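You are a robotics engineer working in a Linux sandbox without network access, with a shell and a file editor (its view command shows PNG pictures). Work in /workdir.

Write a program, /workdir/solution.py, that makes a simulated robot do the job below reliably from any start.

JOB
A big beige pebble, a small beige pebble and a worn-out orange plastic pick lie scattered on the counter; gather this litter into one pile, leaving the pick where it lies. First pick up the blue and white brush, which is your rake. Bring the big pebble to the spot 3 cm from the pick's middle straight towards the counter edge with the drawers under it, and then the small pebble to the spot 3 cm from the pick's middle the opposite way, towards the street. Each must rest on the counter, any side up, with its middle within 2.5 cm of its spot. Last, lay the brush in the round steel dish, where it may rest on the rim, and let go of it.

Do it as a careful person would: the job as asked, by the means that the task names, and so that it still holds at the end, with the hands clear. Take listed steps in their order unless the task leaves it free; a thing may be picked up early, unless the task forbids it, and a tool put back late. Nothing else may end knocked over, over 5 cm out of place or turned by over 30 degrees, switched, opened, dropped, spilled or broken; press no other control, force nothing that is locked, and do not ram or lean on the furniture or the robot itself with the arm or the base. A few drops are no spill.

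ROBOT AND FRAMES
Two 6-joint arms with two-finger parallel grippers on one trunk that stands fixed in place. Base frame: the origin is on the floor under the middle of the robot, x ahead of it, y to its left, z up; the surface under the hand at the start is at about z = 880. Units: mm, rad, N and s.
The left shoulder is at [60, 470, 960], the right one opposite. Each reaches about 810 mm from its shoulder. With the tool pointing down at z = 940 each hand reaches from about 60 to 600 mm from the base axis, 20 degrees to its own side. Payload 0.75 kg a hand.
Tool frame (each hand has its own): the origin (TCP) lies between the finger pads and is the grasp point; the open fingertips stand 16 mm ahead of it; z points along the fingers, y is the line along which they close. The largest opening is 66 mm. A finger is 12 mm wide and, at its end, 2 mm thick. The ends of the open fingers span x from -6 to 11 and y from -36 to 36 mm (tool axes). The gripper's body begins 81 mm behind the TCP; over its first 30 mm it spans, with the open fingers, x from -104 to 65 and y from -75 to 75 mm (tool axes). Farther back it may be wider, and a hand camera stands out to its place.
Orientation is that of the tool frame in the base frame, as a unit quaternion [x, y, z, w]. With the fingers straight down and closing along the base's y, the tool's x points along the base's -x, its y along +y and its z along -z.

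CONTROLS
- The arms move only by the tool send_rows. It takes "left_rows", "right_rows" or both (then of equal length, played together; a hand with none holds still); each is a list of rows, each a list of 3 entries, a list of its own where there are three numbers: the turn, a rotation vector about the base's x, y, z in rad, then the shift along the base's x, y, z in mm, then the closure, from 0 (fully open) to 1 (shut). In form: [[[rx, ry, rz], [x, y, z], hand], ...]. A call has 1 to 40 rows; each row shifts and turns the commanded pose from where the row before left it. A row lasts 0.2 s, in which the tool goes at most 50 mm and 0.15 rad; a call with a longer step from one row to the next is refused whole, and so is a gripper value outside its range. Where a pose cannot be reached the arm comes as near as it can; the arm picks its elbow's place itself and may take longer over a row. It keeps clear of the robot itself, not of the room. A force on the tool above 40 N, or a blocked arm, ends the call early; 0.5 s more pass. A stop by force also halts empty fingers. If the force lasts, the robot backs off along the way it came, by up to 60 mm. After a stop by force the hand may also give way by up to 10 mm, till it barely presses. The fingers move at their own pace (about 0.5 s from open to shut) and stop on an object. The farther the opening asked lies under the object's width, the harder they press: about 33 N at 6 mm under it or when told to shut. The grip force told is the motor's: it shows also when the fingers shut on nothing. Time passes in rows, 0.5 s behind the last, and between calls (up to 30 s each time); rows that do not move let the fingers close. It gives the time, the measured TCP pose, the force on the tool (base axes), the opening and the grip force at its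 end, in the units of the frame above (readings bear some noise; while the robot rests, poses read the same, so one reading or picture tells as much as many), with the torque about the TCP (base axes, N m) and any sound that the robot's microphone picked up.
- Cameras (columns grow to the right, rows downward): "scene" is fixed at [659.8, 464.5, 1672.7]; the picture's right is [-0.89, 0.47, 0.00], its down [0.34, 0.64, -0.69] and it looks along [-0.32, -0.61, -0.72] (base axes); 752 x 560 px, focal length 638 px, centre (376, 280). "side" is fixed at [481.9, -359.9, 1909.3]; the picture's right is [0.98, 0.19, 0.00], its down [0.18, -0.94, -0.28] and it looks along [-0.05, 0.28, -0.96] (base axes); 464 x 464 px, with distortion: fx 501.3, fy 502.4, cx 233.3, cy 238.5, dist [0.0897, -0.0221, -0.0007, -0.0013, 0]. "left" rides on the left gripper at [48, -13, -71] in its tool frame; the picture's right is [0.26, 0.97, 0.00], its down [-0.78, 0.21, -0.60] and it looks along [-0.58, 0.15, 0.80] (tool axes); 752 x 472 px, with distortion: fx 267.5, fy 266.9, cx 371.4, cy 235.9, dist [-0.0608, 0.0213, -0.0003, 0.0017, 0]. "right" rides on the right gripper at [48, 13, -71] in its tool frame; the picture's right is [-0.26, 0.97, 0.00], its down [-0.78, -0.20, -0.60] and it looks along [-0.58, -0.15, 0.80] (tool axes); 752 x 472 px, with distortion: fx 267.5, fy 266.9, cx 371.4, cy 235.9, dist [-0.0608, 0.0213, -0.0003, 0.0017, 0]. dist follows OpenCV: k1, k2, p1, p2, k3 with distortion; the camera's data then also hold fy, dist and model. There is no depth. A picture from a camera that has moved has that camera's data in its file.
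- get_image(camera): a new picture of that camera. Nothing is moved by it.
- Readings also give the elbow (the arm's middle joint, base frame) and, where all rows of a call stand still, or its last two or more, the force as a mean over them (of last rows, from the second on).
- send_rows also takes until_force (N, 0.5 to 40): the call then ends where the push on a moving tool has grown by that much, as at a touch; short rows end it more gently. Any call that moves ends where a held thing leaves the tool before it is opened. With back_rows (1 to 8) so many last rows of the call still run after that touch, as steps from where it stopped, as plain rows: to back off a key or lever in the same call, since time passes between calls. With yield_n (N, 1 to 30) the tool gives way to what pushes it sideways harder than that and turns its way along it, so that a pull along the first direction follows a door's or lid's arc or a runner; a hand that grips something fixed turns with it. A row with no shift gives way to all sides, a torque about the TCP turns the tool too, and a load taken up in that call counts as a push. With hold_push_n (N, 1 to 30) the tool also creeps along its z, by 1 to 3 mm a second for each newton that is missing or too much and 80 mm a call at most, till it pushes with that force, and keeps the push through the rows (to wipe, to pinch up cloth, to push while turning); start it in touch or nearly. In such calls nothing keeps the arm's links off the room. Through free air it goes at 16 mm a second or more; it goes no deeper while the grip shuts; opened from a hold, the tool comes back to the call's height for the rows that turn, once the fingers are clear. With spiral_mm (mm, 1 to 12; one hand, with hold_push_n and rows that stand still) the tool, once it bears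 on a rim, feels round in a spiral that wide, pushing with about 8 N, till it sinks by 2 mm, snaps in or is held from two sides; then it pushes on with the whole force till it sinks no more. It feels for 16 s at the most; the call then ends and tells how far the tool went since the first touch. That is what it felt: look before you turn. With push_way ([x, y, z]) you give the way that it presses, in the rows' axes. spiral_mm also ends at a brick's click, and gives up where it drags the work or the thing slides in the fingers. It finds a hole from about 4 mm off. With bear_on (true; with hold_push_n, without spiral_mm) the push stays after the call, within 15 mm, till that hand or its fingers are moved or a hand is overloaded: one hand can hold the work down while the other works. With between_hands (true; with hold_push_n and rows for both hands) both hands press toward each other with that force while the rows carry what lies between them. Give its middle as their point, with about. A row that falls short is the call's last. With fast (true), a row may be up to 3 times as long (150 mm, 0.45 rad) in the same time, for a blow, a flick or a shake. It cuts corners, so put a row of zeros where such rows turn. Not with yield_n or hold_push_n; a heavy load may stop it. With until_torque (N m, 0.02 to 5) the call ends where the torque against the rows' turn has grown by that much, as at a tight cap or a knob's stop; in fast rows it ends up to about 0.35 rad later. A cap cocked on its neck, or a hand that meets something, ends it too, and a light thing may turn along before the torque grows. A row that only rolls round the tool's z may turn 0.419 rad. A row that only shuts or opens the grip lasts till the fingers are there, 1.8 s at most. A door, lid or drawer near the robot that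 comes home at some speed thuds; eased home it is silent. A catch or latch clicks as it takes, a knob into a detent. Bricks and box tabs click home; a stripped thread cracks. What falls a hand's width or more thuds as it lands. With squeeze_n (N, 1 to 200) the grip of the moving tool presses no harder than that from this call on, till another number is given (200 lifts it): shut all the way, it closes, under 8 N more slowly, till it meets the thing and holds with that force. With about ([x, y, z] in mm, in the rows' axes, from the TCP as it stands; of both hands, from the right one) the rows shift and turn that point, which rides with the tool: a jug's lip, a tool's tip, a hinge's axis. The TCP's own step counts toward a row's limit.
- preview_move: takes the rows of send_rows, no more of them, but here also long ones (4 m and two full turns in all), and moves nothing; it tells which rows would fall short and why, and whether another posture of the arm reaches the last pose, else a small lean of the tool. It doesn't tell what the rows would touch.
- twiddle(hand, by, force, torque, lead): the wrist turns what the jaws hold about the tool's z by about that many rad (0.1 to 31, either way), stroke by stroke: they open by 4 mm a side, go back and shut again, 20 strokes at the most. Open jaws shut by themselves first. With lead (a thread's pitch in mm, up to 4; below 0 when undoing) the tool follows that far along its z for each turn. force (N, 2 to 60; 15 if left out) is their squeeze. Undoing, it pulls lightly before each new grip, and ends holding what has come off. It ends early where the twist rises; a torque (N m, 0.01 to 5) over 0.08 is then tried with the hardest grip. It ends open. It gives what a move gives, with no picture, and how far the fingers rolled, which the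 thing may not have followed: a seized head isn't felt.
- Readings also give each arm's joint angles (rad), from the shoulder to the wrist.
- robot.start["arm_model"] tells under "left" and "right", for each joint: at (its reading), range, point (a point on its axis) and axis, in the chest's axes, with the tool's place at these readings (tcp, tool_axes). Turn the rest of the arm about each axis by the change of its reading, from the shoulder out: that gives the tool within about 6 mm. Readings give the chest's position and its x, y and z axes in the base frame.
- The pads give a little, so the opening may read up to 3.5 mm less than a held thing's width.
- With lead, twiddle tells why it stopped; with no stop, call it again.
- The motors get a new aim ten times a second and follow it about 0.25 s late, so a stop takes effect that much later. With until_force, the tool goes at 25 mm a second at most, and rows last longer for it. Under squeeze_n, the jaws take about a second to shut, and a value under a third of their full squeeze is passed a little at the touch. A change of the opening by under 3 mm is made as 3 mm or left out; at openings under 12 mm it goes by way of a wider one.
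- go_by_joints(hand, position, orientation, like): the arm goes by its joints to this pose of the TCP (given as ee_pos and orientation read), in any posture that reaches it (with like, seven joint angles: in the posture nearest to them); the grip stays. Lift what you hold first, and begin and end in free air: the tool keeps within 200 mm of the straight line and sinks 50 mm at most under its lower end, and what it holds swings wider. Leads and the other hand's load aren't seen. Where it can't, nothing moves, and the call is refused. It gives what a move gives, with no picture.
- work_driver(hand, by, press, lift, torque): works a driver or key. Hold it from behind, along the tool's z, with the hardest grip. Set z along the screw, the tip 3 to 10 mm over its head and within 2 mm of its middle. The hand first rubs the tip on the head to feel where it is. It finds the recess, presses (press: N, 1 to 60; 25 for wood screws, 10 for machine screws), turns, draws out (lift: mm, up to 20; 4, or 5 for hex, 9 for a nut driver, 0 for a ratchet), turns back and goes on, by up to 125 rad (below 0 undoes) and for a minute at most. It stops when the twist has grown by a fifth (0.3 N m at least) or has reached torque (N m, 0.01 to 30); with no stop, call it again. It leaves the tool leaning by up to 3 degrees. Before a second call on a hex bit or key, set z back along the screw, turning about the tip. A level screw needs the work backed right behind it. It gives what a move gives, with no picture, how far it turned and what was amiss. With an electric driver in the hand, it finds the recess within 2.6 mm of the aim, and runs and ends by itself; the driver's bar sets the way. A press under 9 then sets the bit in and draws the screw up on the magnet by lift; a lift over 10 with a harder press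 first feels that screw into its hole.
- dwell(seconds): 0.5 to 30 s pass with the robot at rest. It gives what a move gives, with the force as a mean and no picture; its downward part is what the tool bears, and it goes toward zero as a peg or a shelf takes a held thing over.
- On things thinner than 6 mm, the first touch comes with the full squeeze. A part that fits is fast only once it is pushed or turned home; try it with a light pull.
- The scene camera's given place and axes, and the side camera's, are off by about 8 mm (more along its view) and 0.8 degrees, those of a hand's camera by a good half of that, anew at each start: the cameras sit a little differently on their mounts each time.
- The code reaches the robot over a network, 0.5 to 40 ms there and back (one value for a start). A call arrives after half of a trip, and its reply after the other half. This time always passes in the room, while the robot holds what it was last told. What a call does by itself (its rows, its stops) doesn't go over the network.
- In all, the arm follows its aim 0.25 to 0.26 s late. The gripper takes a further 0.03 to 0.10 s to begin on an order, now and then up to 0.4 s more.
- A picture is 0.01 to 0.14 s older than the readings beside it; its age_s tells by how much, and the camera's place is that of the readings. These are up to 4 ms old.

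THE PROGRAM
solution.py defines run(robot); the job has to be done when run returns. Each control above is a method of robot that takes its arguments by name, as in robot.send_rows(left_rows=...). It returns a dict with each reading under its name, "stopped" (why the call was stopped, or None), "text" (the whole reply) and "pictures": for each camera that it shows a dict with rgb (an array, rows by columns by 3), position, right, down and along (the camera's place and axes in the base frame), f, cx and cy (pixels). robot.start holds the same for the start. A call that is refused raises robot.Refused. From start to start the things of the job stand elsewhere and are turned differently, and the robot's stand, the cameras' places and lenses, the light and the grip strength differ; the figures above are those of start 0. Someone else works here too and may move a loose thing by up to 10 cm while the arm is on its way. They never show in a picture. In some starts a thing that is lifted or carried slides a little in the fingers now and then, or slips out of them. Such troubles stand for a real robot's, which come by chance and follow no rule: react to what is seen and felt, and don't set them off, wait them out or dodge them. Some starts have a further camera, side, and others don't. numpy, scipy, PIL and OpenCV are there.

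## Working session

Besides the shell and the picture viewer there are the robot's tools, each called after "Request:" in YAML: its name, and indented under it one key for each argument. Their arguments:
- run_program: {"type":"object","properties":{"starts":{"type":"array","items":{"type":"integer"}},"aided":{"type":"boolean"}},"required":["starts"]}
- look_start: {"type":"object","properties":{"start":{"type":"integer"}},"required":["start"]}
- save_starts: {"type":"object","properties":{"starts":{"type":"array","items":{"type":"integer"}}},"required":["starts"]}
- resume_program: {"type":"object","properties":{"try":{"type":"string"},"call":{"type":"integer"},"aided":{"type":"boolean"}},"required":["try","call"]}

Start 0 reads:
clock: 0.0
left_ee_pos: [285.2, 50.9, 1047.1]
left_orientation: [0.001, 1.0, 0.005, -0.003]
left_wrist_force: [1.5, -0.9, 0.6]
left_moment: [0.04, 0.04, -0.01]
left_width: 65.9
left_gripper_force: 0.1
left_joint angles: [1.077, 0.436, 0.0, 0.998, 0.002, 1.717, 1.075]
left_elbow: [146.1, 310.9, 1207.2]
right_ee_pos: [350.5, -228.4, 1048.8]
right_orientation: [-0.001, 1.0, -0.002, -0.004]
right_wrist_force: [-0.5, -1.1, 0.0]
right_moment: [0.01, 0.04, -0.01]
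right_width: 65.9
right_gripper_force: 0.1
right_joint angles: [0.695, 0.068, 0.0, 1.525, 0.0, 1.559, 0.691]
right_elbow: [120.8, -418.9, 1255.0]
chest position: [-0.1, 0.1, 959.9]
chest axes: [[1.0, 0.0, 0.0], [0.0, 1.0, 0.0], [0.0, 0.0, 1.0]]
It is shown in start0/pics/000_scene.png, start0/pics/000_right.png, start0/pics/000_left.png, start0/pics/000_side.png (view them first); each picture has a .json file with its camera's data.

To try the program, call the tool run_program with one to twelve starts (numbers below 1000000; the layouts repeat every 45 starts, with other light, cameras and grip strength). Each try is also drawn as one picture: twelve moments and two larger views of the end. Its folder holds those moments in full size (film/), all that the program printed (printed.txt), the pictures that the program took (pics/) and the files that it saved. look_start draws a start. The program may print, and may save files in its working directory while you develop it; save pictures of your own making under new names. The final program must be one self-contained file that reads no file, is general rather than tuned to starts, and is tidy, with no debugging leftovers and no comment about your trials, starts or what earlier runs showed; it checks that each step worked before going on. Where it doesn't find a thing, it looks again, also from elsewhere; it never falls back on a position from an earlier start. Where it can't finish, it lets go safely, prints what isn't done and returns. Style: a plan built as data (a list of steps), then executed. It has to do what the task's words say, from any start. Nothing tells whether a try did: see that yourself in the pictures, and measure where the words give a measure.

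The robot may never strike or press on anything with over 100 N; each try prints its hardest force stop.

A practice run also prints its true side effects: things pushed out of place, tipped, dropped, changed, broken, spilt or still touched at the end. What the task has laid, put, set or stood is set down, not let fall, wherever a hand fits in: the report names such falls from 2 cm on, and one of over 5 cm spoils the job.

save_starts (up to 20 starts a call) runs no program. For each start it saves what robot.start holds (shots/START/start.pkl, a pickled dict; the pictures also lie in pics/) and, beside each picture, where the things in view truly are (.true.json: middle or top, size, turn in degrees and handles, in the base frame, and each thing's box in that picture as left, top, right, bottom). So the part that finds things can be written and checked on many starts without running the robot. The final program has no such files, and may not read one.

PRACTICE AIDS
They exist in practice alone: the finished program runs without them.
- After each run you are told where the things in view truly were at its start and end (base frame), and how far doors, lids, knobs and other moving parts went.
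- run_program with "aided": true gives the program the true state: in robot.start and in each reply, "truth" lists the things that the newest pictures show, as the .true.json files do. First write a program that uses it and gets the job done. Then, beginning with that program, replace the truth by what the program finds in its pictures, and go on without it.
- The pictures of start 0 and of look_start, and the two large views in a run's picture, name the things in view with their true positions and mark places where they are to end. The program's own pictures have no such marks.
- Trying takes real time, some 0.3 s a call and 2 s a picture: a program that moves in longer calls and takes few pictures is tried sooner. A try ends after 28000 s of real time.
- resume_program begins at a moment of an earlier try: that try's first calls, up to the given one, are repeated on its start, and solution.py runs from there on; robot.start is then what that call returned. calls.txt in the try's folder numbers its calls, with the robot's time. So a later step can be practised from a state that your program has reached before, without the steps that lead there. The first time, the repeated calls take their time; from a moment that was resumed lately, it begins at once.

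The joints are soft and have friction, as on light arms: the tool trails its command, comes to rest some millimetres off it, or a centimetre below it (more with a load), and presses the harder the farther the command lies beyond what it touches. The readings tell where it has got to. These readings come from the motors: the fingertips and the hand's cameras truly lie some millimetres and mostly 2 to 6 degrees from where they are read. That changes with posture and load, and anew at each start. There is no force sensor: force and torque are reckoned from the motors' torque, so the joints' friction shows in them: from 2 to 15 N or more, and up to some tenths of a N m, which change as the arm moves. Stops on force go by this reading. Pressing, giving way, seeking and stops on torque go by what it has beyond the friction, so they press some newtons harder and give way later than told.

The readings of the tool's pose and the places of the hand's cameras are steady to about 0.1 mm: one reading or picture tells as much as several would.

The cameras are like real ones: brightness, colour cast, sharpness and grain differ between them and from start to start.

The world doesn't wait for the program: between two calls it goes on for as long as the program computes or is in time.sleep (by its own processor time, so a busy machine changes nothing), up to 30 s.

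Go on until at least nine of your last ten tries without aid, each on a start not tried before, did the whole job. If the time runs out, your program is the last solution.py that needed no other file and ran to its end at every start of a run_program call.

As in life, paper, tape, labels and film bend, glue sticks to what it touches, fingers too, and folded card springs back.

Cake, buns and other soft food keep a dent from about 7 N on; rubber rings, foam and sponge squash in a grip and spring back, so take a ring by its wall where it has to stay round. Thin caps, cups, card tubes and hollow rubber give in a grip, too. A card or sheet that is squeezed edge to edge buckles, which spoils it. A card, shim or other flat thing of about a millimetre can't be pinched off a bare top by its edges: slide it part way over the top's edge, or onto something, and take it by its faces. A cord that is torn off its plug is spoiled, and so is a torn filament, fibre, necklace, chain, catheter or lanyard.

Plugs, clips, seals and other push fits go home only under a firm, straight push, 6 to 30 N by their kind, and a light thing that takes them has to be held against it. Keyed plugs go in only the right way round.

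```bash
cd /workdir; ls -laR . | head -60; for f in start0/pics/*.json; do echo $f; cat $f; echo; done; nproc; free -g; python3 -c "import cv2, scipy, numpy, PIL; print(cv2.__version__, scipy.__version__, numpy.__version__, PIL.__version__)"; python3 --version; pip list 2>/dev/null
```

```text
.:
total 16
drwxr-xr-x  4 agent agent 4096 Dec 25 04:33 .
drwxr-xr-x 22 root  root  4096 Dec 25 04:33 ..
drwxr-xr-x  2 agent agent 4096 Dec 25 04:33 pics
drwxr-xr-x  3 agent agent 4096 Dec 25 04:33 start0

./pics:
total 8
drwxr-xr-x 2 agent agent 4096 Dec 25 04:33 .
drwxr-xr-x 4 agent agent 4096 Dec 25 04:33 ..

./start0:
total 12
drwxr-xr-x 3 agent agent 4096 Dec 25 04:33 .
drwxr-xr-x 4 agent agent 4096 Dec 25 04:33 ..
drwxr-xr-x 2 agent agent 4096 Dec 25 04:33 pics

./start0/pics:
total 1732
drwxr-xr-x 2 agent agent   4096 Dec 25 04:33 .
drwxr-xr-x 3 agent agent   4096 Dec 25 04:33 ..
-rw-r--r-- 1 agent agent    273 Jan  1  1970 000_left.json
-rw-r--r-- 1 agent agent 396537 Jan  1  1970 000_left.png
-rw-r--r-- 1 agent agent    277 Jan  1  1970 000_right.json
-rw-r--r-- 1 agent agent 432583 Jan  1  1970 000_right.png
-rw-r--r-- 1 agent agent    194 Jan  1  1970 000_scene.json
-rw-r--r-- 1 agent agent 622412 Jan  1  1970 000_scene.png
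-rw-r--r-- 1 agent agent    275 Jan  1  1970 000_side.json
-rw-r--r-- 1 agent agent 291015 Jan  1  1970 000_side.png
start0/pics/000_left.json
{"position": [237.9, 37.1, 1119.0], "right": [-0.2558, 0.9666, 0.0122], "down": [0.779, 0.1987, 0.5947], "along": [0.5724, 0.1617, -0.8038], "f": 267.5, "cx": 371.4, "cy": 235.9, "fy": 266.9, "dist": [-0.0608, 0.0213, -0.0003, 0.0017, 0], "model": "radial", "age_s": 0.104}
start0/pics/000_right.json
{"position": [304.1, -215.7, 1119.8], "right": [0.2531, 0.9675, -0.0068], "down": [0.7803, -0.1999, 0.5927], "along": [0.572, -0.1553, -0.8054], "f": 267.5, "cx": 371.4, "cy": 235.9, "fy": 266.9, "dist": [-0.0608, 0.0213, -0.0003, 0.0017, 0], "model": "radial", "age_s": 0.112}
start0/pics/000_scene.json
{"position": [659.8, 464.5, 1672.7], "right": [-0.8853, 0.465, 0.0], "down": [0.3364, 0.6405, -0.6903], "along": [-0.321, -0.6112, -0.7235], "f": 638.1, "cx": 376.0, "cy": 280.0, "age_s": 0.107}
start0/pics/000_side.json
{"position": [481.9, -359.9, 1909.3], "right": [0.9816, 0.1911, 0.0], "down": [0.1833, -0.9413, -0.2835], "along": [-0.0542, 0.2783, -0.959], "f": 501.3, "cx": 233.3, "cy": 238.5, "fy": 502.4, "dist": [0.0897, -0.0221, -0.0007, -0.0013, 0], "model": "radial", "age_s": 0.103}
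2
               total        used        free      shared  buff/cache   available
Mem:               3           0           3           0           0           3
Swap:              0           0           0
4.12.0 1.16.1 2.3.5 12.3.0
Python 3.13.15
```

View /workdir/start0/pics/000_scene.png

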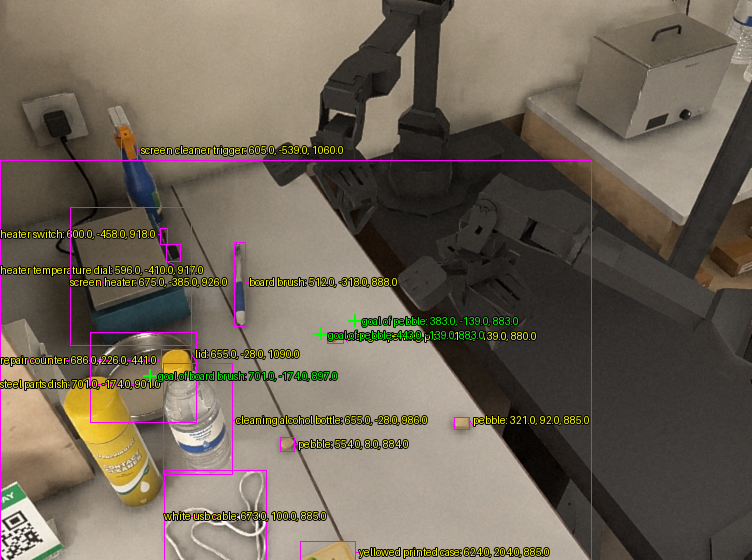

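View /workdir/start0/pics/000_right.png

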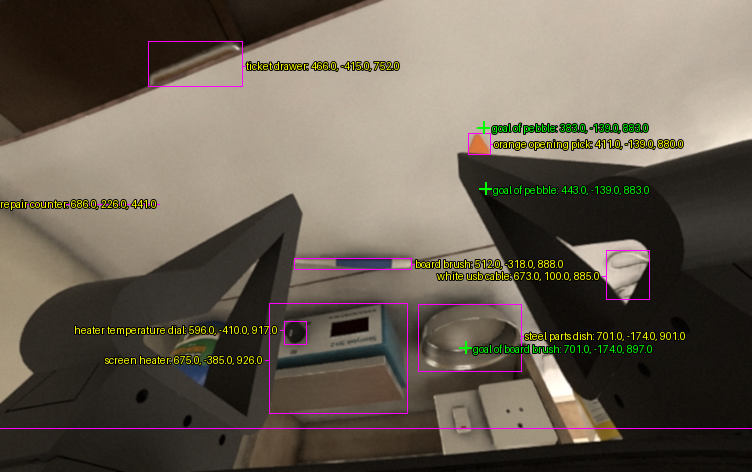

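View /workdir/start0/pics/000_left.png

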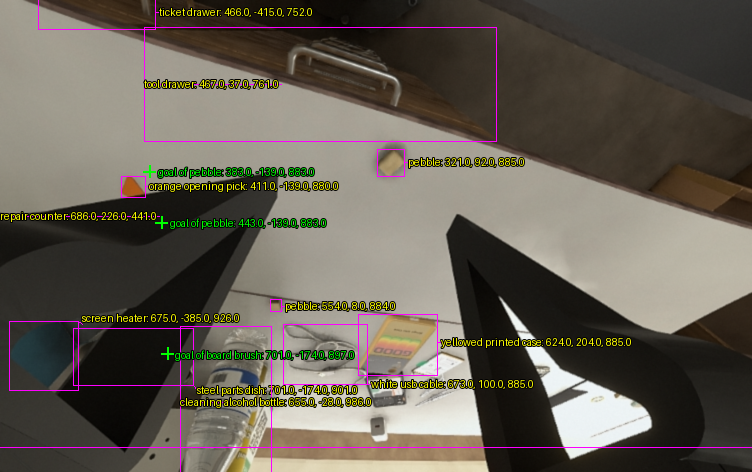

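View /workdir/start0/pics/000_side.png

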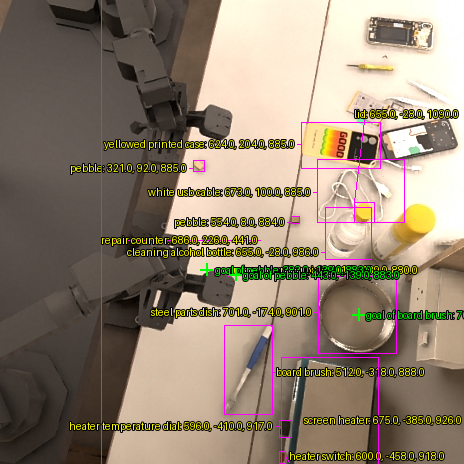

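Request:
save_starts:
  starts: [0,1,2,3,4,5,6,7,8,9,10,11,12,13,14,15,16,17,18,19]

```text
shots/0: start.pkl, pics/000_scene.true.json, pics/000_right.true.json, pics/000_left.true.json, pics/000_side.true.json
shots/1: start.pkl, pics/000_scene.true.json, pics/000_right.true.json, pics/000_left.true.json, pics/000_side.true.json
shots/2: start.pkl, pics/000_scene.true.json, pics/000_right.true.json, pics/000_left.true.json, pics/000_side.true.json
shots/3: start.pkl, pics/000_scene.true.json, pics/000_right.true.json, pics/000_left.true.json, pics/000_side.true.json
shots/4: start.pkl, pics/000_scene.true.json, pics/000_right.true.json, pics/000_left.true.json, pics/000_side.true.json
shots/5: start.pkl, pics/000_scene.true.json, pics/000_right.true.json, pics/000_left.true.json, pics/000_side.true.json
shots/6: start.pkl, pics/000_scene.true.json, pics/000_right.true.json, pics/000_left.true.json, pics/000_side.true.json
shots/7: start.pkl, pics/000_scene.true.json, pics/000_right.true.json, pics/000_left.true.json, pics/000_side.true.json
shots/8: start.pkl, pics/000_scene.true.json, pics/000_right.true.json, pics/000_left.true.json, pics/000_side.true.json
shots/9: start.pkl, pics/000_scene.true.json, pics/000_right.true.json, pics/000_left.true.json, pics/000_side.true.json
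shots/10: start.pkl, pics/000_scene.true.json, pics/000_right.true.json, pics/000_left.true.json, pics/000_side.true.json
shots/11: start.pkl, pics/000_scene.true.json, pics/000_right.true.json, pics/000_left.true.json, pics/000_side.true.json
shots/12: start.pkl, pics/000_scene.true.json, pics/000_right.true.json, pics/000_left.true.json, pics/000_side.true.json
shots/13: start.pkl, pics/000_scene.true.json, pics/000_right.true.json, pics/000_left.true.json, pics/000_side.true.json
shots/14: start.pkl, pics/000_scene.true.json, pics/000_right.true.json, pics/000_left.true.json, pics/000_side.true.json
shots/15: start.pkl, pics/000_scene.true.json, pics/000_right.true.json, pics/000_left.true.json, pics/000_side.true.json
shots/16: start.pkl, pics/000_scene.true.json, pics/000_right.true.json, pics/000_left.true.json, pics/000_side.true.json
shots/17: start.pkl, pics/000_scene.true.json, pics/000_right.true.json, pics/000_left.true.json, pics/000_side.true.json
shots/18: start.pkl, pics/000_scene.true.json, pics/000_right.true.json, pics/000_left.true.json, pics/000_side.true.json
shots/19: start.pkl, pics/000_scene.true.json, pics/000_right.true.json, pics/000_left.true.json, pics/000_side.true.json
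```

```bash
cd /workdir; ls -R shots/0; cat shots/0/pics/000_scene.true.json; echo; cat shots/0/pics/000_right.true.json; python3 -c "
import pickle
d=pickle.load(open('shots/0/start.pkl','rb'))
for k,v in d.items():
    if k=='pictures':
        for c,p in v.items():
            print(c,{kk:(vv if kk!='rgb' else vv.shape) for kk,vv in p.items()})
    else: print(k,v)
"
```

```text
shots/0:
pics
start.pkl

shots/0/pics:
000_left.json
000_left.png
000_left.true.json
000_right.json
000_right.png
000_right.true.json
000_scene.json
000_scene.png
000_scene.true.json
000_side.json
000_side.png
000_side.true.json
{"time_s": 0.0, "things": [{"name": "board brush", "centre": [512.0, -318.0, 888.0], "size": [190.0, 15.0, 17.0], "yaw": -107.0, "tilt": 0, "foot_top_z": [880.0, 897.0], "handles": [[523.0, -282.0, 884.0]], "box": [234, 242, 245, 326]}, {"name": "pebble", "centre": [321.0, 92.0, 885.0], "size": [21.0, 16.0, 11.0], "yaw": -28.0, "tilt": 0, "foot_top_z": [880.0, 891.0], "box": [454, 417, 469, 429]}, {"name": "repair counter", "centre": [686.0, 226.0, 441.0], "size": [1753.0, 811.0, 882.0], "yaw": -90.0, "tilt": 0, "foot_top_z": [0.0, 882.0], "box": [0, 160, 591, 560]}, {"name": "pebble", "centre": [554.0, 8.0, 884.0], "size": [17.0, 13.0, 9.0], "yaw": -164.0, "tilt": 0, "foot_top_z": [880.0, 888.0], "box": [280, 437, 294, 451]}, {"name": "steel parts dish", "centre": [701.0, -174.0, 901.0], "size": [150.0, 146.0, 42.0], "yaw": 170.0, "tilt": 0, "foot_top_z": [880.0, 922.0], "box": [90, 332, 196, 422]}, {"name": "orange opening pick", "centre": [411.0, -139.0, 880.0], "size": [23.0, 24.0, 1.0], "yaw": -90.0, "tilt": 0, "foot_top_z": [880.0, 881.0], "box": [327, 332, 343, 343]}, {"name": "heater temperature dial", "centre": [596.0, -410.0, 917.0], "moves": "turns", "axis":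 [1.0, 0.0, 0.0], "pivot": [605.0, -410.0, 917.0], "now": 0.0, "shut_open": [-135.0, 135.0], "box": [166, 244, 180, 261]}, {"name": "tool drawer", "centre": [467.0, 37.0, 761.0], "handles": [[267.0, 38.0, 775.0]], "moves": "slides", "axis": [-1.0, 0.0, 0.0], "now": 0.0, "shut_open": [0.0, 340.0]}, {"name": "lid", "centre": [655.0, -28.0, 1090.0], "size": [32.0, 32.0, 13.0], "yaw": 180.0, "tilt": 0, "foot_top_z": [1083.0, 1096.0], "box": [161, 349, 191, 377]}, {"name": "heater switch", "centre": [600.0, -458.0, 918.0], "moves": "turns", "axis": [0.0, 1.0, 0.0], "pivot": [604.0, -458.0, 919.0], "now": -9.0, "shut_open": [-9.0, 9.0], "box": [160, 228, 167, 244]}, {"name": "ticket drawer", "centre": [466.0, -415.0, 752.0], "handles": [[267.0, -415.0, 775.0]], "moves": "slides", "axis": [-1.0, 0.0, 0.0], "now": 0.0, "shut_open": [0.0, 340.0]}, {"name": "cleaning alcohol bottle", "centre": [655.0, -28.0, 986.0], "size": [64.0, 64.0, 213.0], "yaw": -180.0, "tilt": 0, "foot_top_z": [880.0, 1093.0], "box": [163, 363, 232, 474]}, {"name": "screen heater", "centre": [675.0, -385.0, 926.0], "size": [210.0, 140.0, 92.0], "yaw": -90.0, "tilt": 0, "foot_top_z": [880.0, 972.0], "box": [70, 207, 191, 345]}, {"name": "yellowed printed case", "centre": [624.0, 204.0, 885.0], "size": [80.0, 168.0, 11.0], "yaw": -91.0, "tilt": 0, "foot_top_z": [880.0, 891.0], "box": [300, 541, 355, 560]}, {"name": "screen cleaner trigger", "centre": [605.0, -539.0, 1060.0], "handles": [[605.0, -533.0, 1055.0]], "moves": "turns", "axis": [-1.0, 0.0, 0.0], "pivot": [605.0, -544.0, 1083.0], "now": -0.0, "shut_open": [0.0, 20.0], "box": [121, 137, 137, 160]}, {"name": "white usb cable", "centre": [673.0, 100.0, 885.0], "corners": [[775.0, 177.0, 883.0], [705.0, 177.0, 892.0], [603.0, 29.0, 882.0], [730.0, 43.0,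 882.0]], "top_z": 892.0, "box": [164, 470, 266, 560]}]}
{"time_s": 0.0, "things": [{"name": "board brush", "centre": [512.0, -318.0, 888.0], "size": [190.0, 15.0, 17.0], "yaw": -107.0, "tilt": 0, "foot_top_z": [880.0, 897.0], "handles": [[523.0, -282.0, 884.0]], "box": [294, 258, 411, 269]}, {"name": "pebble", "centre": [321.0, 92.0, 885.0], "size": [21.0, 16.0, 11.0], "yaw": -28.0, "tilt": 0, "foot_top_z": [880.0, 891.0]}, {"name": "repair counter", "centre": [686.0, 226.0, 441.0], "size": [1753.0, 811.0, 882.0], "yaw": -90.0, "tilt": 0, "foot_top_z": [0.0, 882.0], "box": [-32, -20, 782, 428]}, {"name": "pebble", "centre": [554.0, 8.0, 884.0], "size": [17.0, 13.0, 9.0], "yaw": -164.0, "tilt": 0, "foot_top_z": [880.0, 888.0]}, {"name": "steel parts dish", "centre": [701.0, -174.0, 901.0], "size": [150.0, 146.0, 42.0], "yaw": 170.0, "tilt": 0, "foot_top_z": [880.0, 922.0], "box": [418, 304, 521, 371]}, {"name": "orange opening pick", "centre": [411.0, -139.0, 880.0], "size": [23.0, 24.0, 1.0], "yaw": -90.0, "tilt": 0, "foot_top_z": [880.0, 881.0], "box": [468, 133, 490, 154]}, {"name": "heater temperature dial", "centre": [596.0, -410.0, 917.0], "moves": "turns", "axis": [1.0, 0.0, 0.0], "pivot": [605.0, -410.0, 917.0], "now": 0.0, "shut_open": [-135.0, 135.0], "box": [284, 321, 306, 344]}, {"name": "tool drawer", "centre": [467.0, 37.0, 761.0], "handles": [[267.0, 38.0, 775.0]], "moves": "slides", "axis": [-1.0, 0.0, 0.0], "now": 0.0, "shut_open": [0.0, 340.0]}, {"name": "lid", "centre": [655.0, -28.0, 1090.0], "size": [32.0, 32.0, 13.0], "yaw": 180.0, "tilt": 0, "foot_top_z": [1083.0, 1096.0]}, {"name": "heater switch", "centre": [600.0, -458.0, 918.0], "moves": "turns", "axis": [0.0, 1.0, 0.0], "pivot": [604.0, -458.0, 919.0], "now": -9.0, "shut_open": [-9.0, 9.0]}, {"name":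 "ticket drawer", "centre": [466.0, -415.0, 752.0], "handles": [[267.0, -415.0, 775.0]], "moves": "slides", "axis": [-1.0, 0.0, 0.0], "now": 0.0, "shut_open": [0.0, 340.0], "box": [148, 41, 242, 86]}, {"name": "cleaning alcohol bottle", "centre": [655.0, -28.0, 986.0], "size": [64.0, 64.0, 213.0], "yaw": -180.0, "tilt": 0, "foot_top_z": [880.0, 1093.0]}, {"name": "screen heater", "centre": [675.0, -385.0, 926.0], "size": [210.0, 140.0, 92.0], "yaw": -90.0, "tilt": 0, "foot_top_z": [880.0, 972.0], "box": [269, 303, 407, 413]}, {"name": "yellowed printed case", "centre": [624.0, 204.0, 885.0], "size": [80.0, 168.0, 11.0], "yaw": -91.0, "tilt": 0, "foot_top_z": [880.0, 891.0]}, {"name": "screen cleaner trigger", "centre": [605.0, -539.0, 1060.0], "handles": [[605.0, -533.0, 1055.0]], "moves": "turns", "axis": [-1.0, 0.0, 0.0], "pivot": [605.0, -544.0, 1083.0], "now": -0.0, "shut_open": [0.0, 20.0]}, {"name": "white usb cable", "centre": [673.0, 100.0, 885.0], "corners": [[775.0, 177.0, 883.0], [705.0, 177.0, 892.0], [603.0, 29.0, 882.0], [730.0, 43.0, 882.0]], "top_z": 892.0, "box": [606, 250, 649, 299]}]}stopped None
text clock: 0.0
left_ee_pos: [285.2, 50.9, 1047.1]
left_orientation: [0.001, 1.0, 0.005, -0.003]
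left_wrist_force: [1.5, -0.9, 0.6]
left_moment: [0.04, 0.04, -0.01]
left_width: 65.9
left_gripper_force: 0.1
left_joint angles: [1.077, 0.436, 0.0, 0.998, 0.002, 1.717, 1.075]
left_elbow: [146.1, 310.9, 1207.2]
right_ee_pos: [350.5, -228.4, 1048.8]
right_orientation: [-0.001, 1.0, -0.002, -0.004]
right_wrist_force: [-0.5, -1.1, 0.0]
right_moment: [0.01, 0.04, -0.01]
right_width: 65.9
right_gripper_force: 0.1
right_joint angles: [0.695, 0.068, 0.0, 1.525, 0.0, 1.559, 0.691]
right_elbow: [120.8, -418.9, 1255.0]
chest position: [-0.1, 0.1, 959.9]
chest axes: [[1.0, 0.0, 0.0], [0.0, 1.0, 0.0], [0.0, 0.0, 1.0]]
clock 0.0
left_ee_pos [285.2, 50.9, 1047.1]
left_orientation [0.001, 1.0, 0.005, -0.003]
left_wrist_force [1.5, -0.9, 0.6]
left_moment [0.04, 0.04, -0.01]
left_width 65.9
left_gripper_force 0.1
left_joint angles [1.077, 0.436, 0.0, 0.998, 0.002, 1.717, 1.075]
left_elbow [146.1, 310.9, 1207.2]
right_ee_pos [350.5, -228.4, 1048.8]
right_orientation [-0.001, 1.0, -0.002, -0.004]
right_wrist_force [-0.5, -1.1, 0.0]
right_moment [0.01, 0.04, -0.01]
right_width 65.9
right_gripper_force 0.1
right_joint angles [0.695, 0.068, 0.0, 1.525, 0.0, 1.559, 0.691]
right_elbow [120.8, -418.9, 1255.0]
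chest position [-0.1, 0.1, 959.9]
chest axes [[1.0, 0.0, 0.0], [0.0, 1.0, 0.0], [0.0, 0.0, 1.0]]
scene {'position': array([ 659.8,  464.5, 1672.7]), 'right': array([-0.8853,  0.465 ,  0.    ]), 'down': array([ 0.3364,  0.6405, -0.6903]), 'along': array([-0.321 , -0.6112, -0.7235]), 'f': 638.1, 'cx': 376.0, 'cy': 280.0, 'age_s': 0.107, 'rgb': (560, 752, 3)}
right {'position': array([ 304.1, -215.7, 1119.8]), 'right': array([ 0.2531,  0.9675, -0.0068]), 'down': array([ 0.7803, -0.1999,  0.5927]), 'along': array([ 0.572 , -0.1553, -0.8054]), 'f': 267.5, 'cx': 371.4, 'cy': 235.9, 'fy': 266.9, 'dist': array([-0.0608,  0.0213, -0.0003,  0.0017,  0.    ]), 'model': 'radial', 'age_s': 0.112, 'rgb': (472, 752, 3)}
left {'position': array([ 237.9,   37.1, 1119. ]), 'right': array([-0.2558,  0.9666,  0.0122]), 'down': array([0.779 , 0.1987, 0.5947]), 'along': array([ 0.5724,  0.1617, -0.8038]), 'f': 267.5, 'cx': 371.4, 'cy': 235.9, 'fy': 266.9, 'dist': array([-0.0608,  0.0213, -0.0003,  0.0017,  0.    ]), 'model': 'radial', 'age_s': 0.104, 'rgb': (472, 752, 3)}
side {'position': array([ 481.9, -359.9, 1909.3]), 'right': array([0.9816, 0.1911, 0.    ]), 'down': array([ 0.1833, -0.9413, -0.2835]), 'along': array([-0.0542,  0.2783, -0.959 ]), 'f': 501.3, 'cx': 233.3, 'cy': 238.5, 'fy': 502.4, 'dist': array([ 0.0897, -0.0221, -0.0007, -0.0013,  0.    ]), 'model': 'radial', 'age_s': 0.103, 'rgb': (464, 464, 3)}
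arm_model {'left': {'at': [1.07722, 0.43703, 0.0, 0.99885, 0.00105, 1.71828, 1.0753], 'range': [[-3.05433, 3.05433], [-1.81514, 1.22173], [0.0, 0.0], [0.03491, 3.10669], [-3.05433, 3.05433], [-1.8326, 2.19911], [-3.05433, 3.05433]], 'point': [[60.0, 470.0, -48.0], [60.0, 470.0, 0.0], [60.0, 470.0, 0.0], [145.7, 310.7, 246.6], [239.6, 136.1, 273.5], [286.6, 48.9, 286.9], [285.9, 50.0, 182.2]], 'axis': [[0.0, 0.0, -1.0], [0.8806, 0.4738, 0.0], [0.0, 0.0, 0.0], [0.8806, 0.4738, 0.0], [-0.4695, 0.8726, -0.1345], [0.8807, 0.4737, -0.001], [0.0068, -0.0106, 0.9999]], 'slides': [False, False, False, False, False, False, False], 'tcp': [285.3, 51.0, 87.2], 'tool_axes': [[-1.0, 0.0011, 0.006], [0.0012, 0.9999, 0.0106], [-0.006, 0.0106, -0.9999]]}, 'right': {'at': [0.69377, 0.06842, 0.0, 1.52507, 0.00035, 1.55806, 0.69098], 'range': [[-3.05433, 3.05433], [-1.81514, 1.22173], [0.0, 0.0], [0.03491, 3.10669], [-3.05433, 3.05433], [-1.8326, 2.19911], [-3.05433, 3.05433]], 'point': [[60.0, -470.0, -48.1], [60.0, -470.0, 0.0], [60.0, -470.0, 0.0], [121.4, -418.9, 295.2], [275.2, -291.0, 290.7], [352.0, -227.1, 288.4], [351.2, -227.7, 183.7]], 'axis': [[0.0, 0.0, 1.0], [-0.6395, 0.7688, 0.0], [0.0, 0.0, 0.0], [-0.6395, 0.7688, 0.0], [0.7686, 0.6393, -0.0227], [-0.6395, 0.7688, 0.0004], [-0.0079, -0.0061, -1.0]], 'slides': [False, False, False, False, False, False, False], 'tcp': [350.5, -228.3, 88.7], 'tool_axes': [[-1.0, -0.002, 0.0071], [-0.0021, 1.0, -0.0061], [-0.0071, -0.0061, -1.0]]}}
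```

View /workdir/shots/0/pics/000_scene.png

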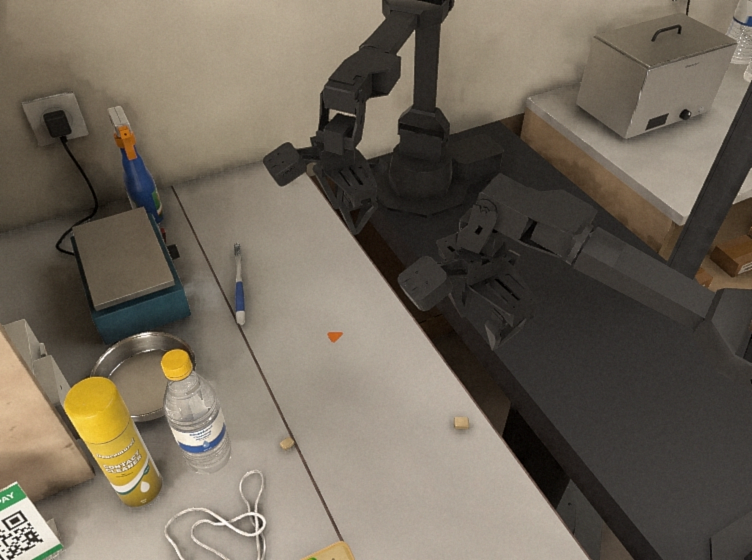

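Request:
save_starts:
  starts: [20,21,22,23,24,25,26,27,28,29,30,31,32,33,34,35,36,37,38,39]

```text
shots/20: start.pkl, pics/000_scene.true.json, pics/000_right.true.json, pics/000_left.true.json, pics/000_side.true.json
shots/21: start.pkl, pics/000_scene.true.json, pics/000_right.true.json, pics/000_left.true.json, pics/000_side.true.json
shots/22: start.pkl, pics/000_scene.true.json, pics/000_right.true.json, pics/000_left.true.json, pics/000_side.true.json
shots/23: start.pkl, pics/000_scene.true.json, pics/000_right.true.json, pics/000_left.true.json, pics/000_side.true.json
shots/24: start.pkl, pics/000_scene.true.json, pics/000_right.true.json, pics/000_left.true.json, pics/000_side.true.json
shots/25: start.pkl, pics/000_scene.true.json, pics/000_right.true.json, pics/000_left.true.json, pics/000_side.true.json
shots/26: start.pkl, pics/000_scene.true.json, pics/000_right.true.json, pics/000_left.true.json, pics/000_side.true.json
shots/27: start.pkl, pics/000_scene.true.json, pics/000_right.true.json, pics/000_left.true.json, pics/000_side.true.json
shots/28: start.pkl, pics/000_scene.true.json, pics/000_right.true.json, pics/000_left.true.json, pics/000_side.true.json
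shots/29: start.pkl, pics/000_scene.true.json, pics/000_right.true.json, pics/000_left.true.json, pics/000_side.true.json
shots/30: start.pkl, pics/000_scene.true.json, pics/000_right.true.json, pics/000_left.true.json, pics/000_side.true.json
shots/31: start.pkl, pics/000_scene.true.json, pics/000_right.true.json, pics/000_left.true.json, pics/000_side.true.json
shots/32: start.pkl, pics/000_scene.true.json, pics/000_right.true.json, pics/000_left.true.json, pics/000_side.true.json
shots/33: start.pkl, pics/000_scene.true.json, pics/000_right.true.json, pics/000_left.true.json, pics/000_side.true.json
shots/34: start.pkl, pics/000_scene.true.json, pics/000_right.true.json, pics/000_left.true.json, pics/000_side.true.json
shots/35: start.pkl, pics/000_scene.true.json, pics/000_right.true.json, pics/000_left.true.json, pics/000_side.true.json
shots/36: start.pkl, pics/000_scene.true.json, pics/000_right.true.json, pics/000_left.true.json, pics/000_side.true.json
shots/37: start.pkl, pics/000_scene.true.json, pics/000_right.true.json, pics/000_left.true.json, pics/000_side.true.json
shots/38: start.pkl, pics/000_scene.true.json, pics/000_right.true.json, pics/000_left.true.json, pics/000_side.true.json
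shots/39: start.pkl, pics/000_scene.true.json, pics/000_right.true.json, pics/000_left.true.json, pics/000_side.true.json
```

Request:
save_starts:
  starts: [40,41,42,43,44,45,46,47,48,49,50,51,52,53,54,55,56,57,58,59]

```text
shots/40: start.pkl, pics/000_scene.true.json, pics/000_right.true.json, pics/000_left.true.json, pics/000_side.true.json
shots/41: start.pkl, pics/000_scene.true.json, pics/000_right.true.json, pics/000_left.true.json, pics/000_side.true.json
shots/42: start.pkl, pics/000_scene.true.json, pics/000_right.true.json, pics/000_left.true.json, pics/000_side.true.json
shots/43: start.pkl, pics/000_scene.true.json, pics/000_right.true.json, pics/000_left.true.json, pics/000_side.true.json
shots/44: start.pkl, pics/000_scene.true.json, pics/000_right.true.json, pics/000_left.true.json, pics/000_side.true.json
shots/45: start.pkl, pics/000_scene.true.json, pics/000_right.true.json, pics/000_left.true.json, pics/000_side.true.json
shots/46: start.pkl, pics/000_scene.true.json, pics/000_right.true.json, pics/000_left.true.json, pics/000_side.true.json
shots/47: start.pkl, pics/000_scene.true.json, pics/000_right.true.json, pics/000_left.true.json, pics/000_side.true.json
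shots/48: start.pkl, pics/000_scene.true.json, pics/000_right.true.json, pics/000_left.true.json, pics/000_side.true.json
shots/49: start.pkl, pics/000_scene.true.json, pics/000_right.true.json, pics/000_left.true.json, pics/000_side.true.json
shots/50: start.pkl, pics/000_scene.true.json, pics/000_right.true.json, pics/000_left.true.json, pics/000_side.true.json
shots/51: start.pkl, pics/000_scene.true.json, pics/000_right.true.json, pics/000_left.true.json, pics/000_side.true.json
shots/52: start.pkl, pics/000_scene.true.json, pics/000_right.true.json, pics/000_left.true.json, pics/000_side.true.json
shots/53: start.pkl, pics/000_scene.true.json, pics/000_right.true.json, pics/000_left.true.json, pics/000_side.true.json
shots/54: start.pkl, pics/000_scene.true.json, pics/000_right.true.json, pics/000_left.true.json, pics/000_side.true.json
shots/55: start.pkl, pics/000_scene.true.json, pics/000_right.true.json, pics/000_left.true.json, pics/000_side.true.json
shots/56: start.pkl, pics/000_scene.true.json, pics/000_right.true.json, pics/000_left.true.json, pics/000_side.true.json
shots/57: start.pkl, pics/000_scene.true.json, pics/000_right.true.json, pics/000_left.true.json, pics/000_side.true.json
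shots/58: start.pkl, pics/000_scene.true.json, pics/000_right.true.json, pics/000_left.true.json, pics/000_side.true.json
shots/59: start.pkl, pics/000_scene.true.json, pics/000_right.true.json, pics/000_left.true.json, pics/000_side.true.json
```

```bash
cd /workdir; mkdir -p dev; cat > dev/tab.py <<'E'
import json,pickle,glob,os
import numpy as np
def truth(s):
    T={}
    for f in glob.glob(f'shots/{s}/pics/*.true.json'):
        for t in json.load(open(f))['things']:
            n=t['name']
            if n=='pebble': n='big' if max(t['size'][:2])>19 else 'small'
            T[n]=t
    return T
if __name__=='__main__':
  for s in range(60):
    T=truth(s); d=pickle.load(open(f'shots/{s}/start.pkl','rb'))
    def g(n):
        t=T.get(n)
        if not t: return '---'
        return '%4d %4d y%4d'%(t['centre'][0],t['centre'][1],t.get('yaw',0))
    print('%2d'%s,'br',g('board brush'),'| big',g('big'),'| sm',g('small'),'| pk',g('orange opening pick'),'| dish',g('steel parts dish'),'| ctr',g('repair counter'),T['repair counter']['foot_top_z'][1],'| bot',g('cleaning alcohol bottle')[:9],'| heat',g('screen heater'), 'side' in d['pictures'])
E
python3 dev/tab.py
```

```text
 0 br  512 -318 y-107 | big  321   92 y -28 | sm  554    8 y-164 | pk  411 -139 y -90 | dish  701 -174 y 170 | ctr  686  226 y -90 882.0 | bot  655  -28 | heat  675 -385 y -90 True
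 1 br  383 -311 y -62 | big  263  137 y -48 | sm  419   61 y-178 | pk  314  -63 y -90 | dish  576 -262 y  98 | ctr  636  126 y -90 882.0 | bot  605 -128 | heat  625 -485 y -90 True
 2 br  331 -377 y -20 | big  288   26 y-143 | sm  362   94 y -98 | pk  366  -40 y -90 | dish  645 -222 y 104 | ctr  636  176 y -90 882.0 | bot  605  -78 | heat --- True
 3 br  361 -410 y 135 | big  305  -74 y 132 | sm  385  104 y -13 | pk  452  -79 y -90 | dish  724 -204 y  90 | ctr  686  176 y -90 882.0 | bot  655  -78 | heat --- True
 4 br  299 -268 y-131 | big  425  137 y -11 | sm  377  124 y 100 | pk  422 -154 y -90 | dish  664 -200 y  91 | ctr  636  176 y -90 882.0 | bot  605  -78 | heat --- True
 5 br  340 -230 y   5 | big  417    0 y  80 | sm  354   83 y-100 | pk  363 -125 y -90 | dish  668 -264 y -79 | ctr  636  126 y -90 882.0 | bot  605 -128 | heat  625 -485 y -90 True
 6 br  298 -289 y  84 | big  302  240 y  69 | sm  430    2 y -94 | pk  401 -152 y -90 | dish  581 -162 y-103 | ctr  636  226 y -90 882.0 | bot  605  -28 | heat  625 -385 y -90 True
 7 br  439 -350 y 180 | big  393  145 y-149 | sm  496  133 y   2 | pk  394 -281 y -90 | dish  654 -262 y-173 | ctr  686  126 y -90 882.0 | bot  655 -128 | heat  675 -485 y -90 True
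 8 br  303 -155 y  77 | big  381   33 y-119 | sm  318  -18 y-105 | pk  489  -30 y -90 | dish  588 -226 y -80 | ctr  636  176 y -90 882.0 | bot  605  -78 | heat  625 -435 y -90 True
 9 br  390 -217 y 109 | big  388  151 y -21 | sm  485  -39 y -94 | pk  419   46 y -90 | dish  647 -207 y  91 | ctr  636  176 y -90 882.0 | bot  605  -78 | heat --- True
10 br  401 -372 y -61 | big  243  -18 y -33 | sm  362  -40 y -89 | pk  321 -215 y -90 | dish  567 -212 y -81 | ctr  636  176 y -90 882.0 | bot --- | heat  625 -435 y -90 True
11 br  265 -349 y-115 | big  356  154 y 159 | sm  471   90 y  -3 | pk  391  -21 y -90 | dish  640 -214 y  93 | ctr  636  176 y -90 882.0 | bot  605  -78 | heat --- True
12 br  370 -132 y-151 | big  258   39 y -45 | sm  452  166 y 175 | pk  419   19 y -90 | dish  579 -189 y -89 | ctr  636  226 y -90 882.0 | bot  605  -28 | heat --- True
13 br  384 -231 y -44 | big  340    8 y 179 | sm  354   58 y 174 | pk  537 -102 y -90 | dish  640 -245 y -90 | ctr  686  126 y -90 882.0 | bot  655 -128 | heat  675 -485 y -90 True
14 br  337 -334 y  27 | big  327   24 y  69 | sm  324  153 y -15 | pk  463   -6 y -90 | dish  523 -154 y-178 | ctr  636  226 y -90 882.0 | bot  605  -28 | heat  625 -385 y -90 True
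15 br  310 -161 y  86 | big  458   17 y 155 | sm  372  100 y -96 | pk  378  -95 y -90 | dish  640 -145 y -90 | ctr  686  226 y -90 882.0 | bot  655  -28 | heat  675 -385 y -90 True
16 br  332 -265 y-116 | big  401   91 y -48 | sm  491  102 y -10 | pk  448  -70 y -90 | dish  688 -173 y-176 | ctr  686  226 y -90 882.0 | bot  655  -28 | heat  675 -385 y -90 True
17 br  433 -168 y 103 | big  374  106 y  89 | sm  474   39 y  93 | pk  391  -17 y -90 | dish  566 -239 y   1 | ctr  636  176 y -90 882.0 | bot  605  -78 | heat --- True
18 br  287 -453 y 140 | big  368  110 y-130 | sm  280   46 y -79 | pk  402  -67 y -90 | dish  648 -265 y -95 | ctr  636  126 y -90 882.0 | bot  605 -128 | heat  625 -485 y -90 True
19 br  317 -284 y -78 | big  282   29 y 114 | sm  511   13 y -94 | pk  328  -42 y -90 | dish  661 -169 y-180 | ctr  636  226 y -90 882.0 | bot  605  -28 | heat  625 -385 y -90 True
20 br  359 -191 y-160 | big  347  -85 y 120 | sm  387  -62 y  14 | pk  281  -85 y -90 | dish  583 -228 y -11 | ctr  636  176 y -90 882.0 | bot  605  -78 | heat --- True
21 br  362 -310 y-151 | big  308   91 y-139 | sm  495  -31 y -12 | pk  324 -131 y -90 | dish  648 -277 y  96 | ctr  636  126 y -90 882.0 | bot  605 -128 | heat --- True
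22 br  303 -296 y-146 | big  281  102 y-140 | sm  430  103 y  82 | pk  354  -87 y -90 | dish  632 -254 y  89 | ctr  636  126 y -90 882.0 | bot  605 -128 | heat  625 -485 y -90 True
23 br  322 -310 y-148 | big  445   18 y  33 | sm  531   43 y -84 | pk  458 -184 y -90 | dish  626 -216 y-176 | ctr  636  176 y -90 882.0 | bot  605  -78 | heat  625 -435 y -90 True
24 br  409 -283 y-126 | big  327  -37 y-131 | sm  437   69 y  90 | pk  361 -143 y -90 | dish  616 -188 y  91 | ctr  636  226 y -90 882.0 | bot  605  -28 | heat  625 -385 y -90 True
25 br  358 -265 y 175 | big  412  176 y 111 | sm  355  124 y -94 | pk  421    1 y -90 | dish  602 -165 y-172 | ctr  636  226 y -90 882.0 | bot  605  -28 | heat  625 -385 y -90 True
26 br  353 -184 y -71 | big  356  150 y -19 | sm  338  -24 y-104 | pk  404 -119 y -90 | dish  574 -217 y -90 | ctr  636  176 y -90 882.0 | bot  605  -78 | heat --- True
27 br  406 -385 y  52 | big  318  -19 y  22 | sm  449   35 y   7 | pk  483 -179 y -90 | dish  666 -210 y -96 | ctr  686  176 y -90 882.0 | bot  655  -78 | heat  675 -435 y -90 True
28 br  365 -190 y  56 | big  431   84 y -47 | sm  391  156 y 173 | pk  390   17 y -90 | dish  590 -145 y -90 | ctr  636  226 y -90 882.0 | bot  605  -28 | heat  625 -385 y -90 True
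29 br  448 -231 y 108 | big  413   -1 y-155 | sm  437   80 y   0 | pk  526  -47 y -90 | dish  608 -273 y 176 | ctr  686  126 y -90 882.0 | bot  655 -128 | heat  675 -485 y -90 True
30 br  297 -389 y-154 | big  260  116 y  70 | sm  466   17 y-171 | pk  424  -94 y -90 | dish  667 -214 y-170 | ctr  636  176 y -90 882.0 | bot  605  -78 | heat  625 -435 y -90 True
31 br  426 -454 y  47 | big  414   39 y -26 | sm  347  -15 y  -8 | pk  451  -86 y -90 | dish  597 -271 y  23 | ctr  636  126 y -90 882.0 | bot  605 -128 | heat --- True
32 br  451 -412 y -92 | big  318   65 y 165 | sm  451  -31 y 172 | pk  356 -135 y -90 | dish  701 -270 y  13 | ctr  686  126 y -90 882.0 | bot  655 -128 | heat  675 -485 y -90 True
33 br  440 -248 y-106 | big  421   64 y -58 | sm  328   80 y 103 | pk  504   14 y -90 | dish  721 -219 y 161 | ctr  686  176 y -90 882.0 | bot  655  -78 | heat --- True
34 br  337 -256 y -55 | big  345  198 y  41 | sm  529   -9 y  -8 | pk  378   31 y -90 | dish  661 -153 y 178 | ctr  686  226 y -90 882.0 | bot  655  -28 | heat --- True
35 br  421 -393 y 154 | big  390 -124 y -95 | sm  415  126 y -77 | pk  353 -270 y -90 | dish  605 -256 y -97 | ctr  636  126 y -90 882.0 | bot  605 -128 | heat  625 -485 y -90 True
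36 br  335 -159 y -77 | big  403  114 y-139 | sm  334   76 y -15 | pk  429  -83 y -90 | dish  595 -209 y 173 | ctr  636  176 y -90 882.0 | bot  605  -78 | heat  625 -435 y -90 True
37 br  463 -263 y  94 | big  414  176 y 144 | sm  463  175 y 175 | pk  436   -2 y -90 | dish  607 -226 y-177 | ctr  686  176 y -90 882.0 | bot  655  -78 | heat  675 -435 y -90 True
38 br  373 -283 y -93 | big  280   79 y  14 | sm  458  -44 y-165 | pk  299  -68 y -90 | dish  609 -272 y -10 | ctr  636  126 y -90 882.0 | bot  605 -128 | heat  625 -485 y -90 True
39 br  452 -369 y  52 | big  416   95 y -27 | sm  487   -6 y   6 | pk  398 -164 y -90 | dish  679 -176 y-165 | ctr  686  226 y -90 882.0 | bot  655  -28 | heat --- True
40 br  427 -253 y -64 | big  346   43 y -28 | sm  290   89 y 176 | pk  429  -32 y -90 | dish  578 -227 y -78 | ctr  636  176 y -90 882.0 | bot  605  -78 | heat  625 -435 y -90 True
41 br  453 -207 y -38 | big  317   73 y   0 | sm  447    7 y   0 | pk  332 -118 y -90 | dish  630 -279 y -84 | ctr  636  126 y -90 882.0 | bot  605 -128 | heat  625 -485 y -90 True
42 br  377 -400 y-177 | big  278  112 y-135 | sm  338   89 y  11 | pk  428 -223 y -90 | dish  581 -266 y-164 | ctr  636  126 y -90 882.0 | bot  605 -128 | heat --- True
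43 br  349 -392 y -55 | big  294  104 y-120 | sm  416   76 y 103 | pk  289  -10 y -90 | dish  633 -213 y  11 | ctr  636  176 y -90 882.0 | bot  605  -78 | heat  625 -435 y -90 True
44 br  407 -369 y 165 | big  320   90 y 170 | sm  350  -75 y   7 | pk  465 -229 y -90 | dish  612 -266 y -99 | ctr  636  126 y -90 882.0 | bot --- | heat --- True
45 br  512 -318 y-107 | big  321   92 y -29 | sm  554    8 y-164 | pk  411 -139 y -90 | dish  701 -174 y 170 | ctr  686  226 y -90 882.0 | bot  655  -28 | heat  675 -385 y -90 True
46 br  383 -311 y -62 | big  263  137 y -48 | sm  419   61 y-178 | pk  314  -63 y -90 | dish  576 -262 y  98 | ctr  636  126 y -90 882.0 | bot  605 -128 | heat --- True
47 br  331 -377 y -20 | big  288   26 y-143 | sm  362   94 y -98 | pk  366  -40 y -90 | dish  645 -222 y 104 | ctr  636  176 y -90 882.0 | bot  605  -78 | heat --- True
48 br  361 -410 y 134 | big  305  -74 y 132 | sm  385  104 y -13 | pk  452  -79 y -90 | dish  724 -204 y  90 | ctr  686  176 y -90 882.0 | bot  655  -78 | heat --- True
49 br  299 -268 y-130 | big  425  137 y -11 | sm  377  124 y 100 | pk  422 -154 y -90 | dish  664 -200 y  91 | ctr  636  176 y -90 882.0 | bot  605  -78 | heat --- True
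50 br  340 -230 y   5 | big  417    0 y  80 | sm  354   83 y-100 | pk  363 -125 y -90 | dish  668 -264 y -79 | ctr  636  126 y -90 882.0 | bot  605 -128 | heat  625 -485 y -90 True
51 br  298 -289 y  83 | big  302  240 y  69 | sm  430    2 y -94 | pk  401 -152 y -90 | dish  581 -162 y-103 | ctr  636  226 y -90 882.0 | bot  605  -28 | heat  625 -385 y -90 True
52 br  439 -350 y 180 | big  393  145 y-149 | sm  496  133 y   2 | pk  394 -281 y -90 | dish  654 -262 y-173 | ctr  686  126 y -90 882.0 | bot  655 -128 | heat  675 -485 y -90 True
53 br  303 -155 y  77 | big  381   33 y-119 | sm  318  -18 y-105 | pk  489  -30 y -90 | dish  588 -226 y -80 | ctr  636  176 y -90 882.0 | bot  605  -78 | heat --- True
54 br  390 -217 y 109 | big  388  151 y -21 | sm  485  -39 y -94 | pk  419   46 y -90 | dish  647 -207 y  91 | ctr  636  176 y -90 882.0 | bot  605  -78 | heat  625 -435 y -90 True
55 br  401 -372 y -61 | big  243  -18 y -33 | sm  362  -40 y -89 | pk  321 -215 y -90 | dish  567 -212 y -81 | ctr  636  176 y -90 882.0 | bot  605  -78 | heat  625 -435 y -90 True
56 br  265 -349 y-115 | big  356  154 y 159 | sm  471   90 y  -3 | pk  391  -21 y -90 | dish  640 -214 y  93 | ctr  636  176 y -90 882.0 | bot  605  -78 | heat --- True
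57 br  370 -132 y-151 | big  258   39 y -45 | sm  452  166 y 175 | pk  419   19 y -90 | dish  579 -189 y -89 | ctr  636  226 y -90 882.0 | bot  605  -28 | heat  625 -385 y -90 True
58 br  384 -231 y -44 | big  340    8 y 179 | sm  354   58 y 174 | pk  537 -102 y -90 | dish  640 -245 y -90 | ctr  686  126 y -90 882.0 | bot  655 -128 | heat --- True
59 br  337 -334 y  27 | big  327   24 y  69 | sm  324  153 y -15 | pk  463   -6 y -90 | dish  523 -154 y-178 | ctr  636  226 y -90 882.0 | bot  605  -28 | heat  625 -385 y -90 True
```

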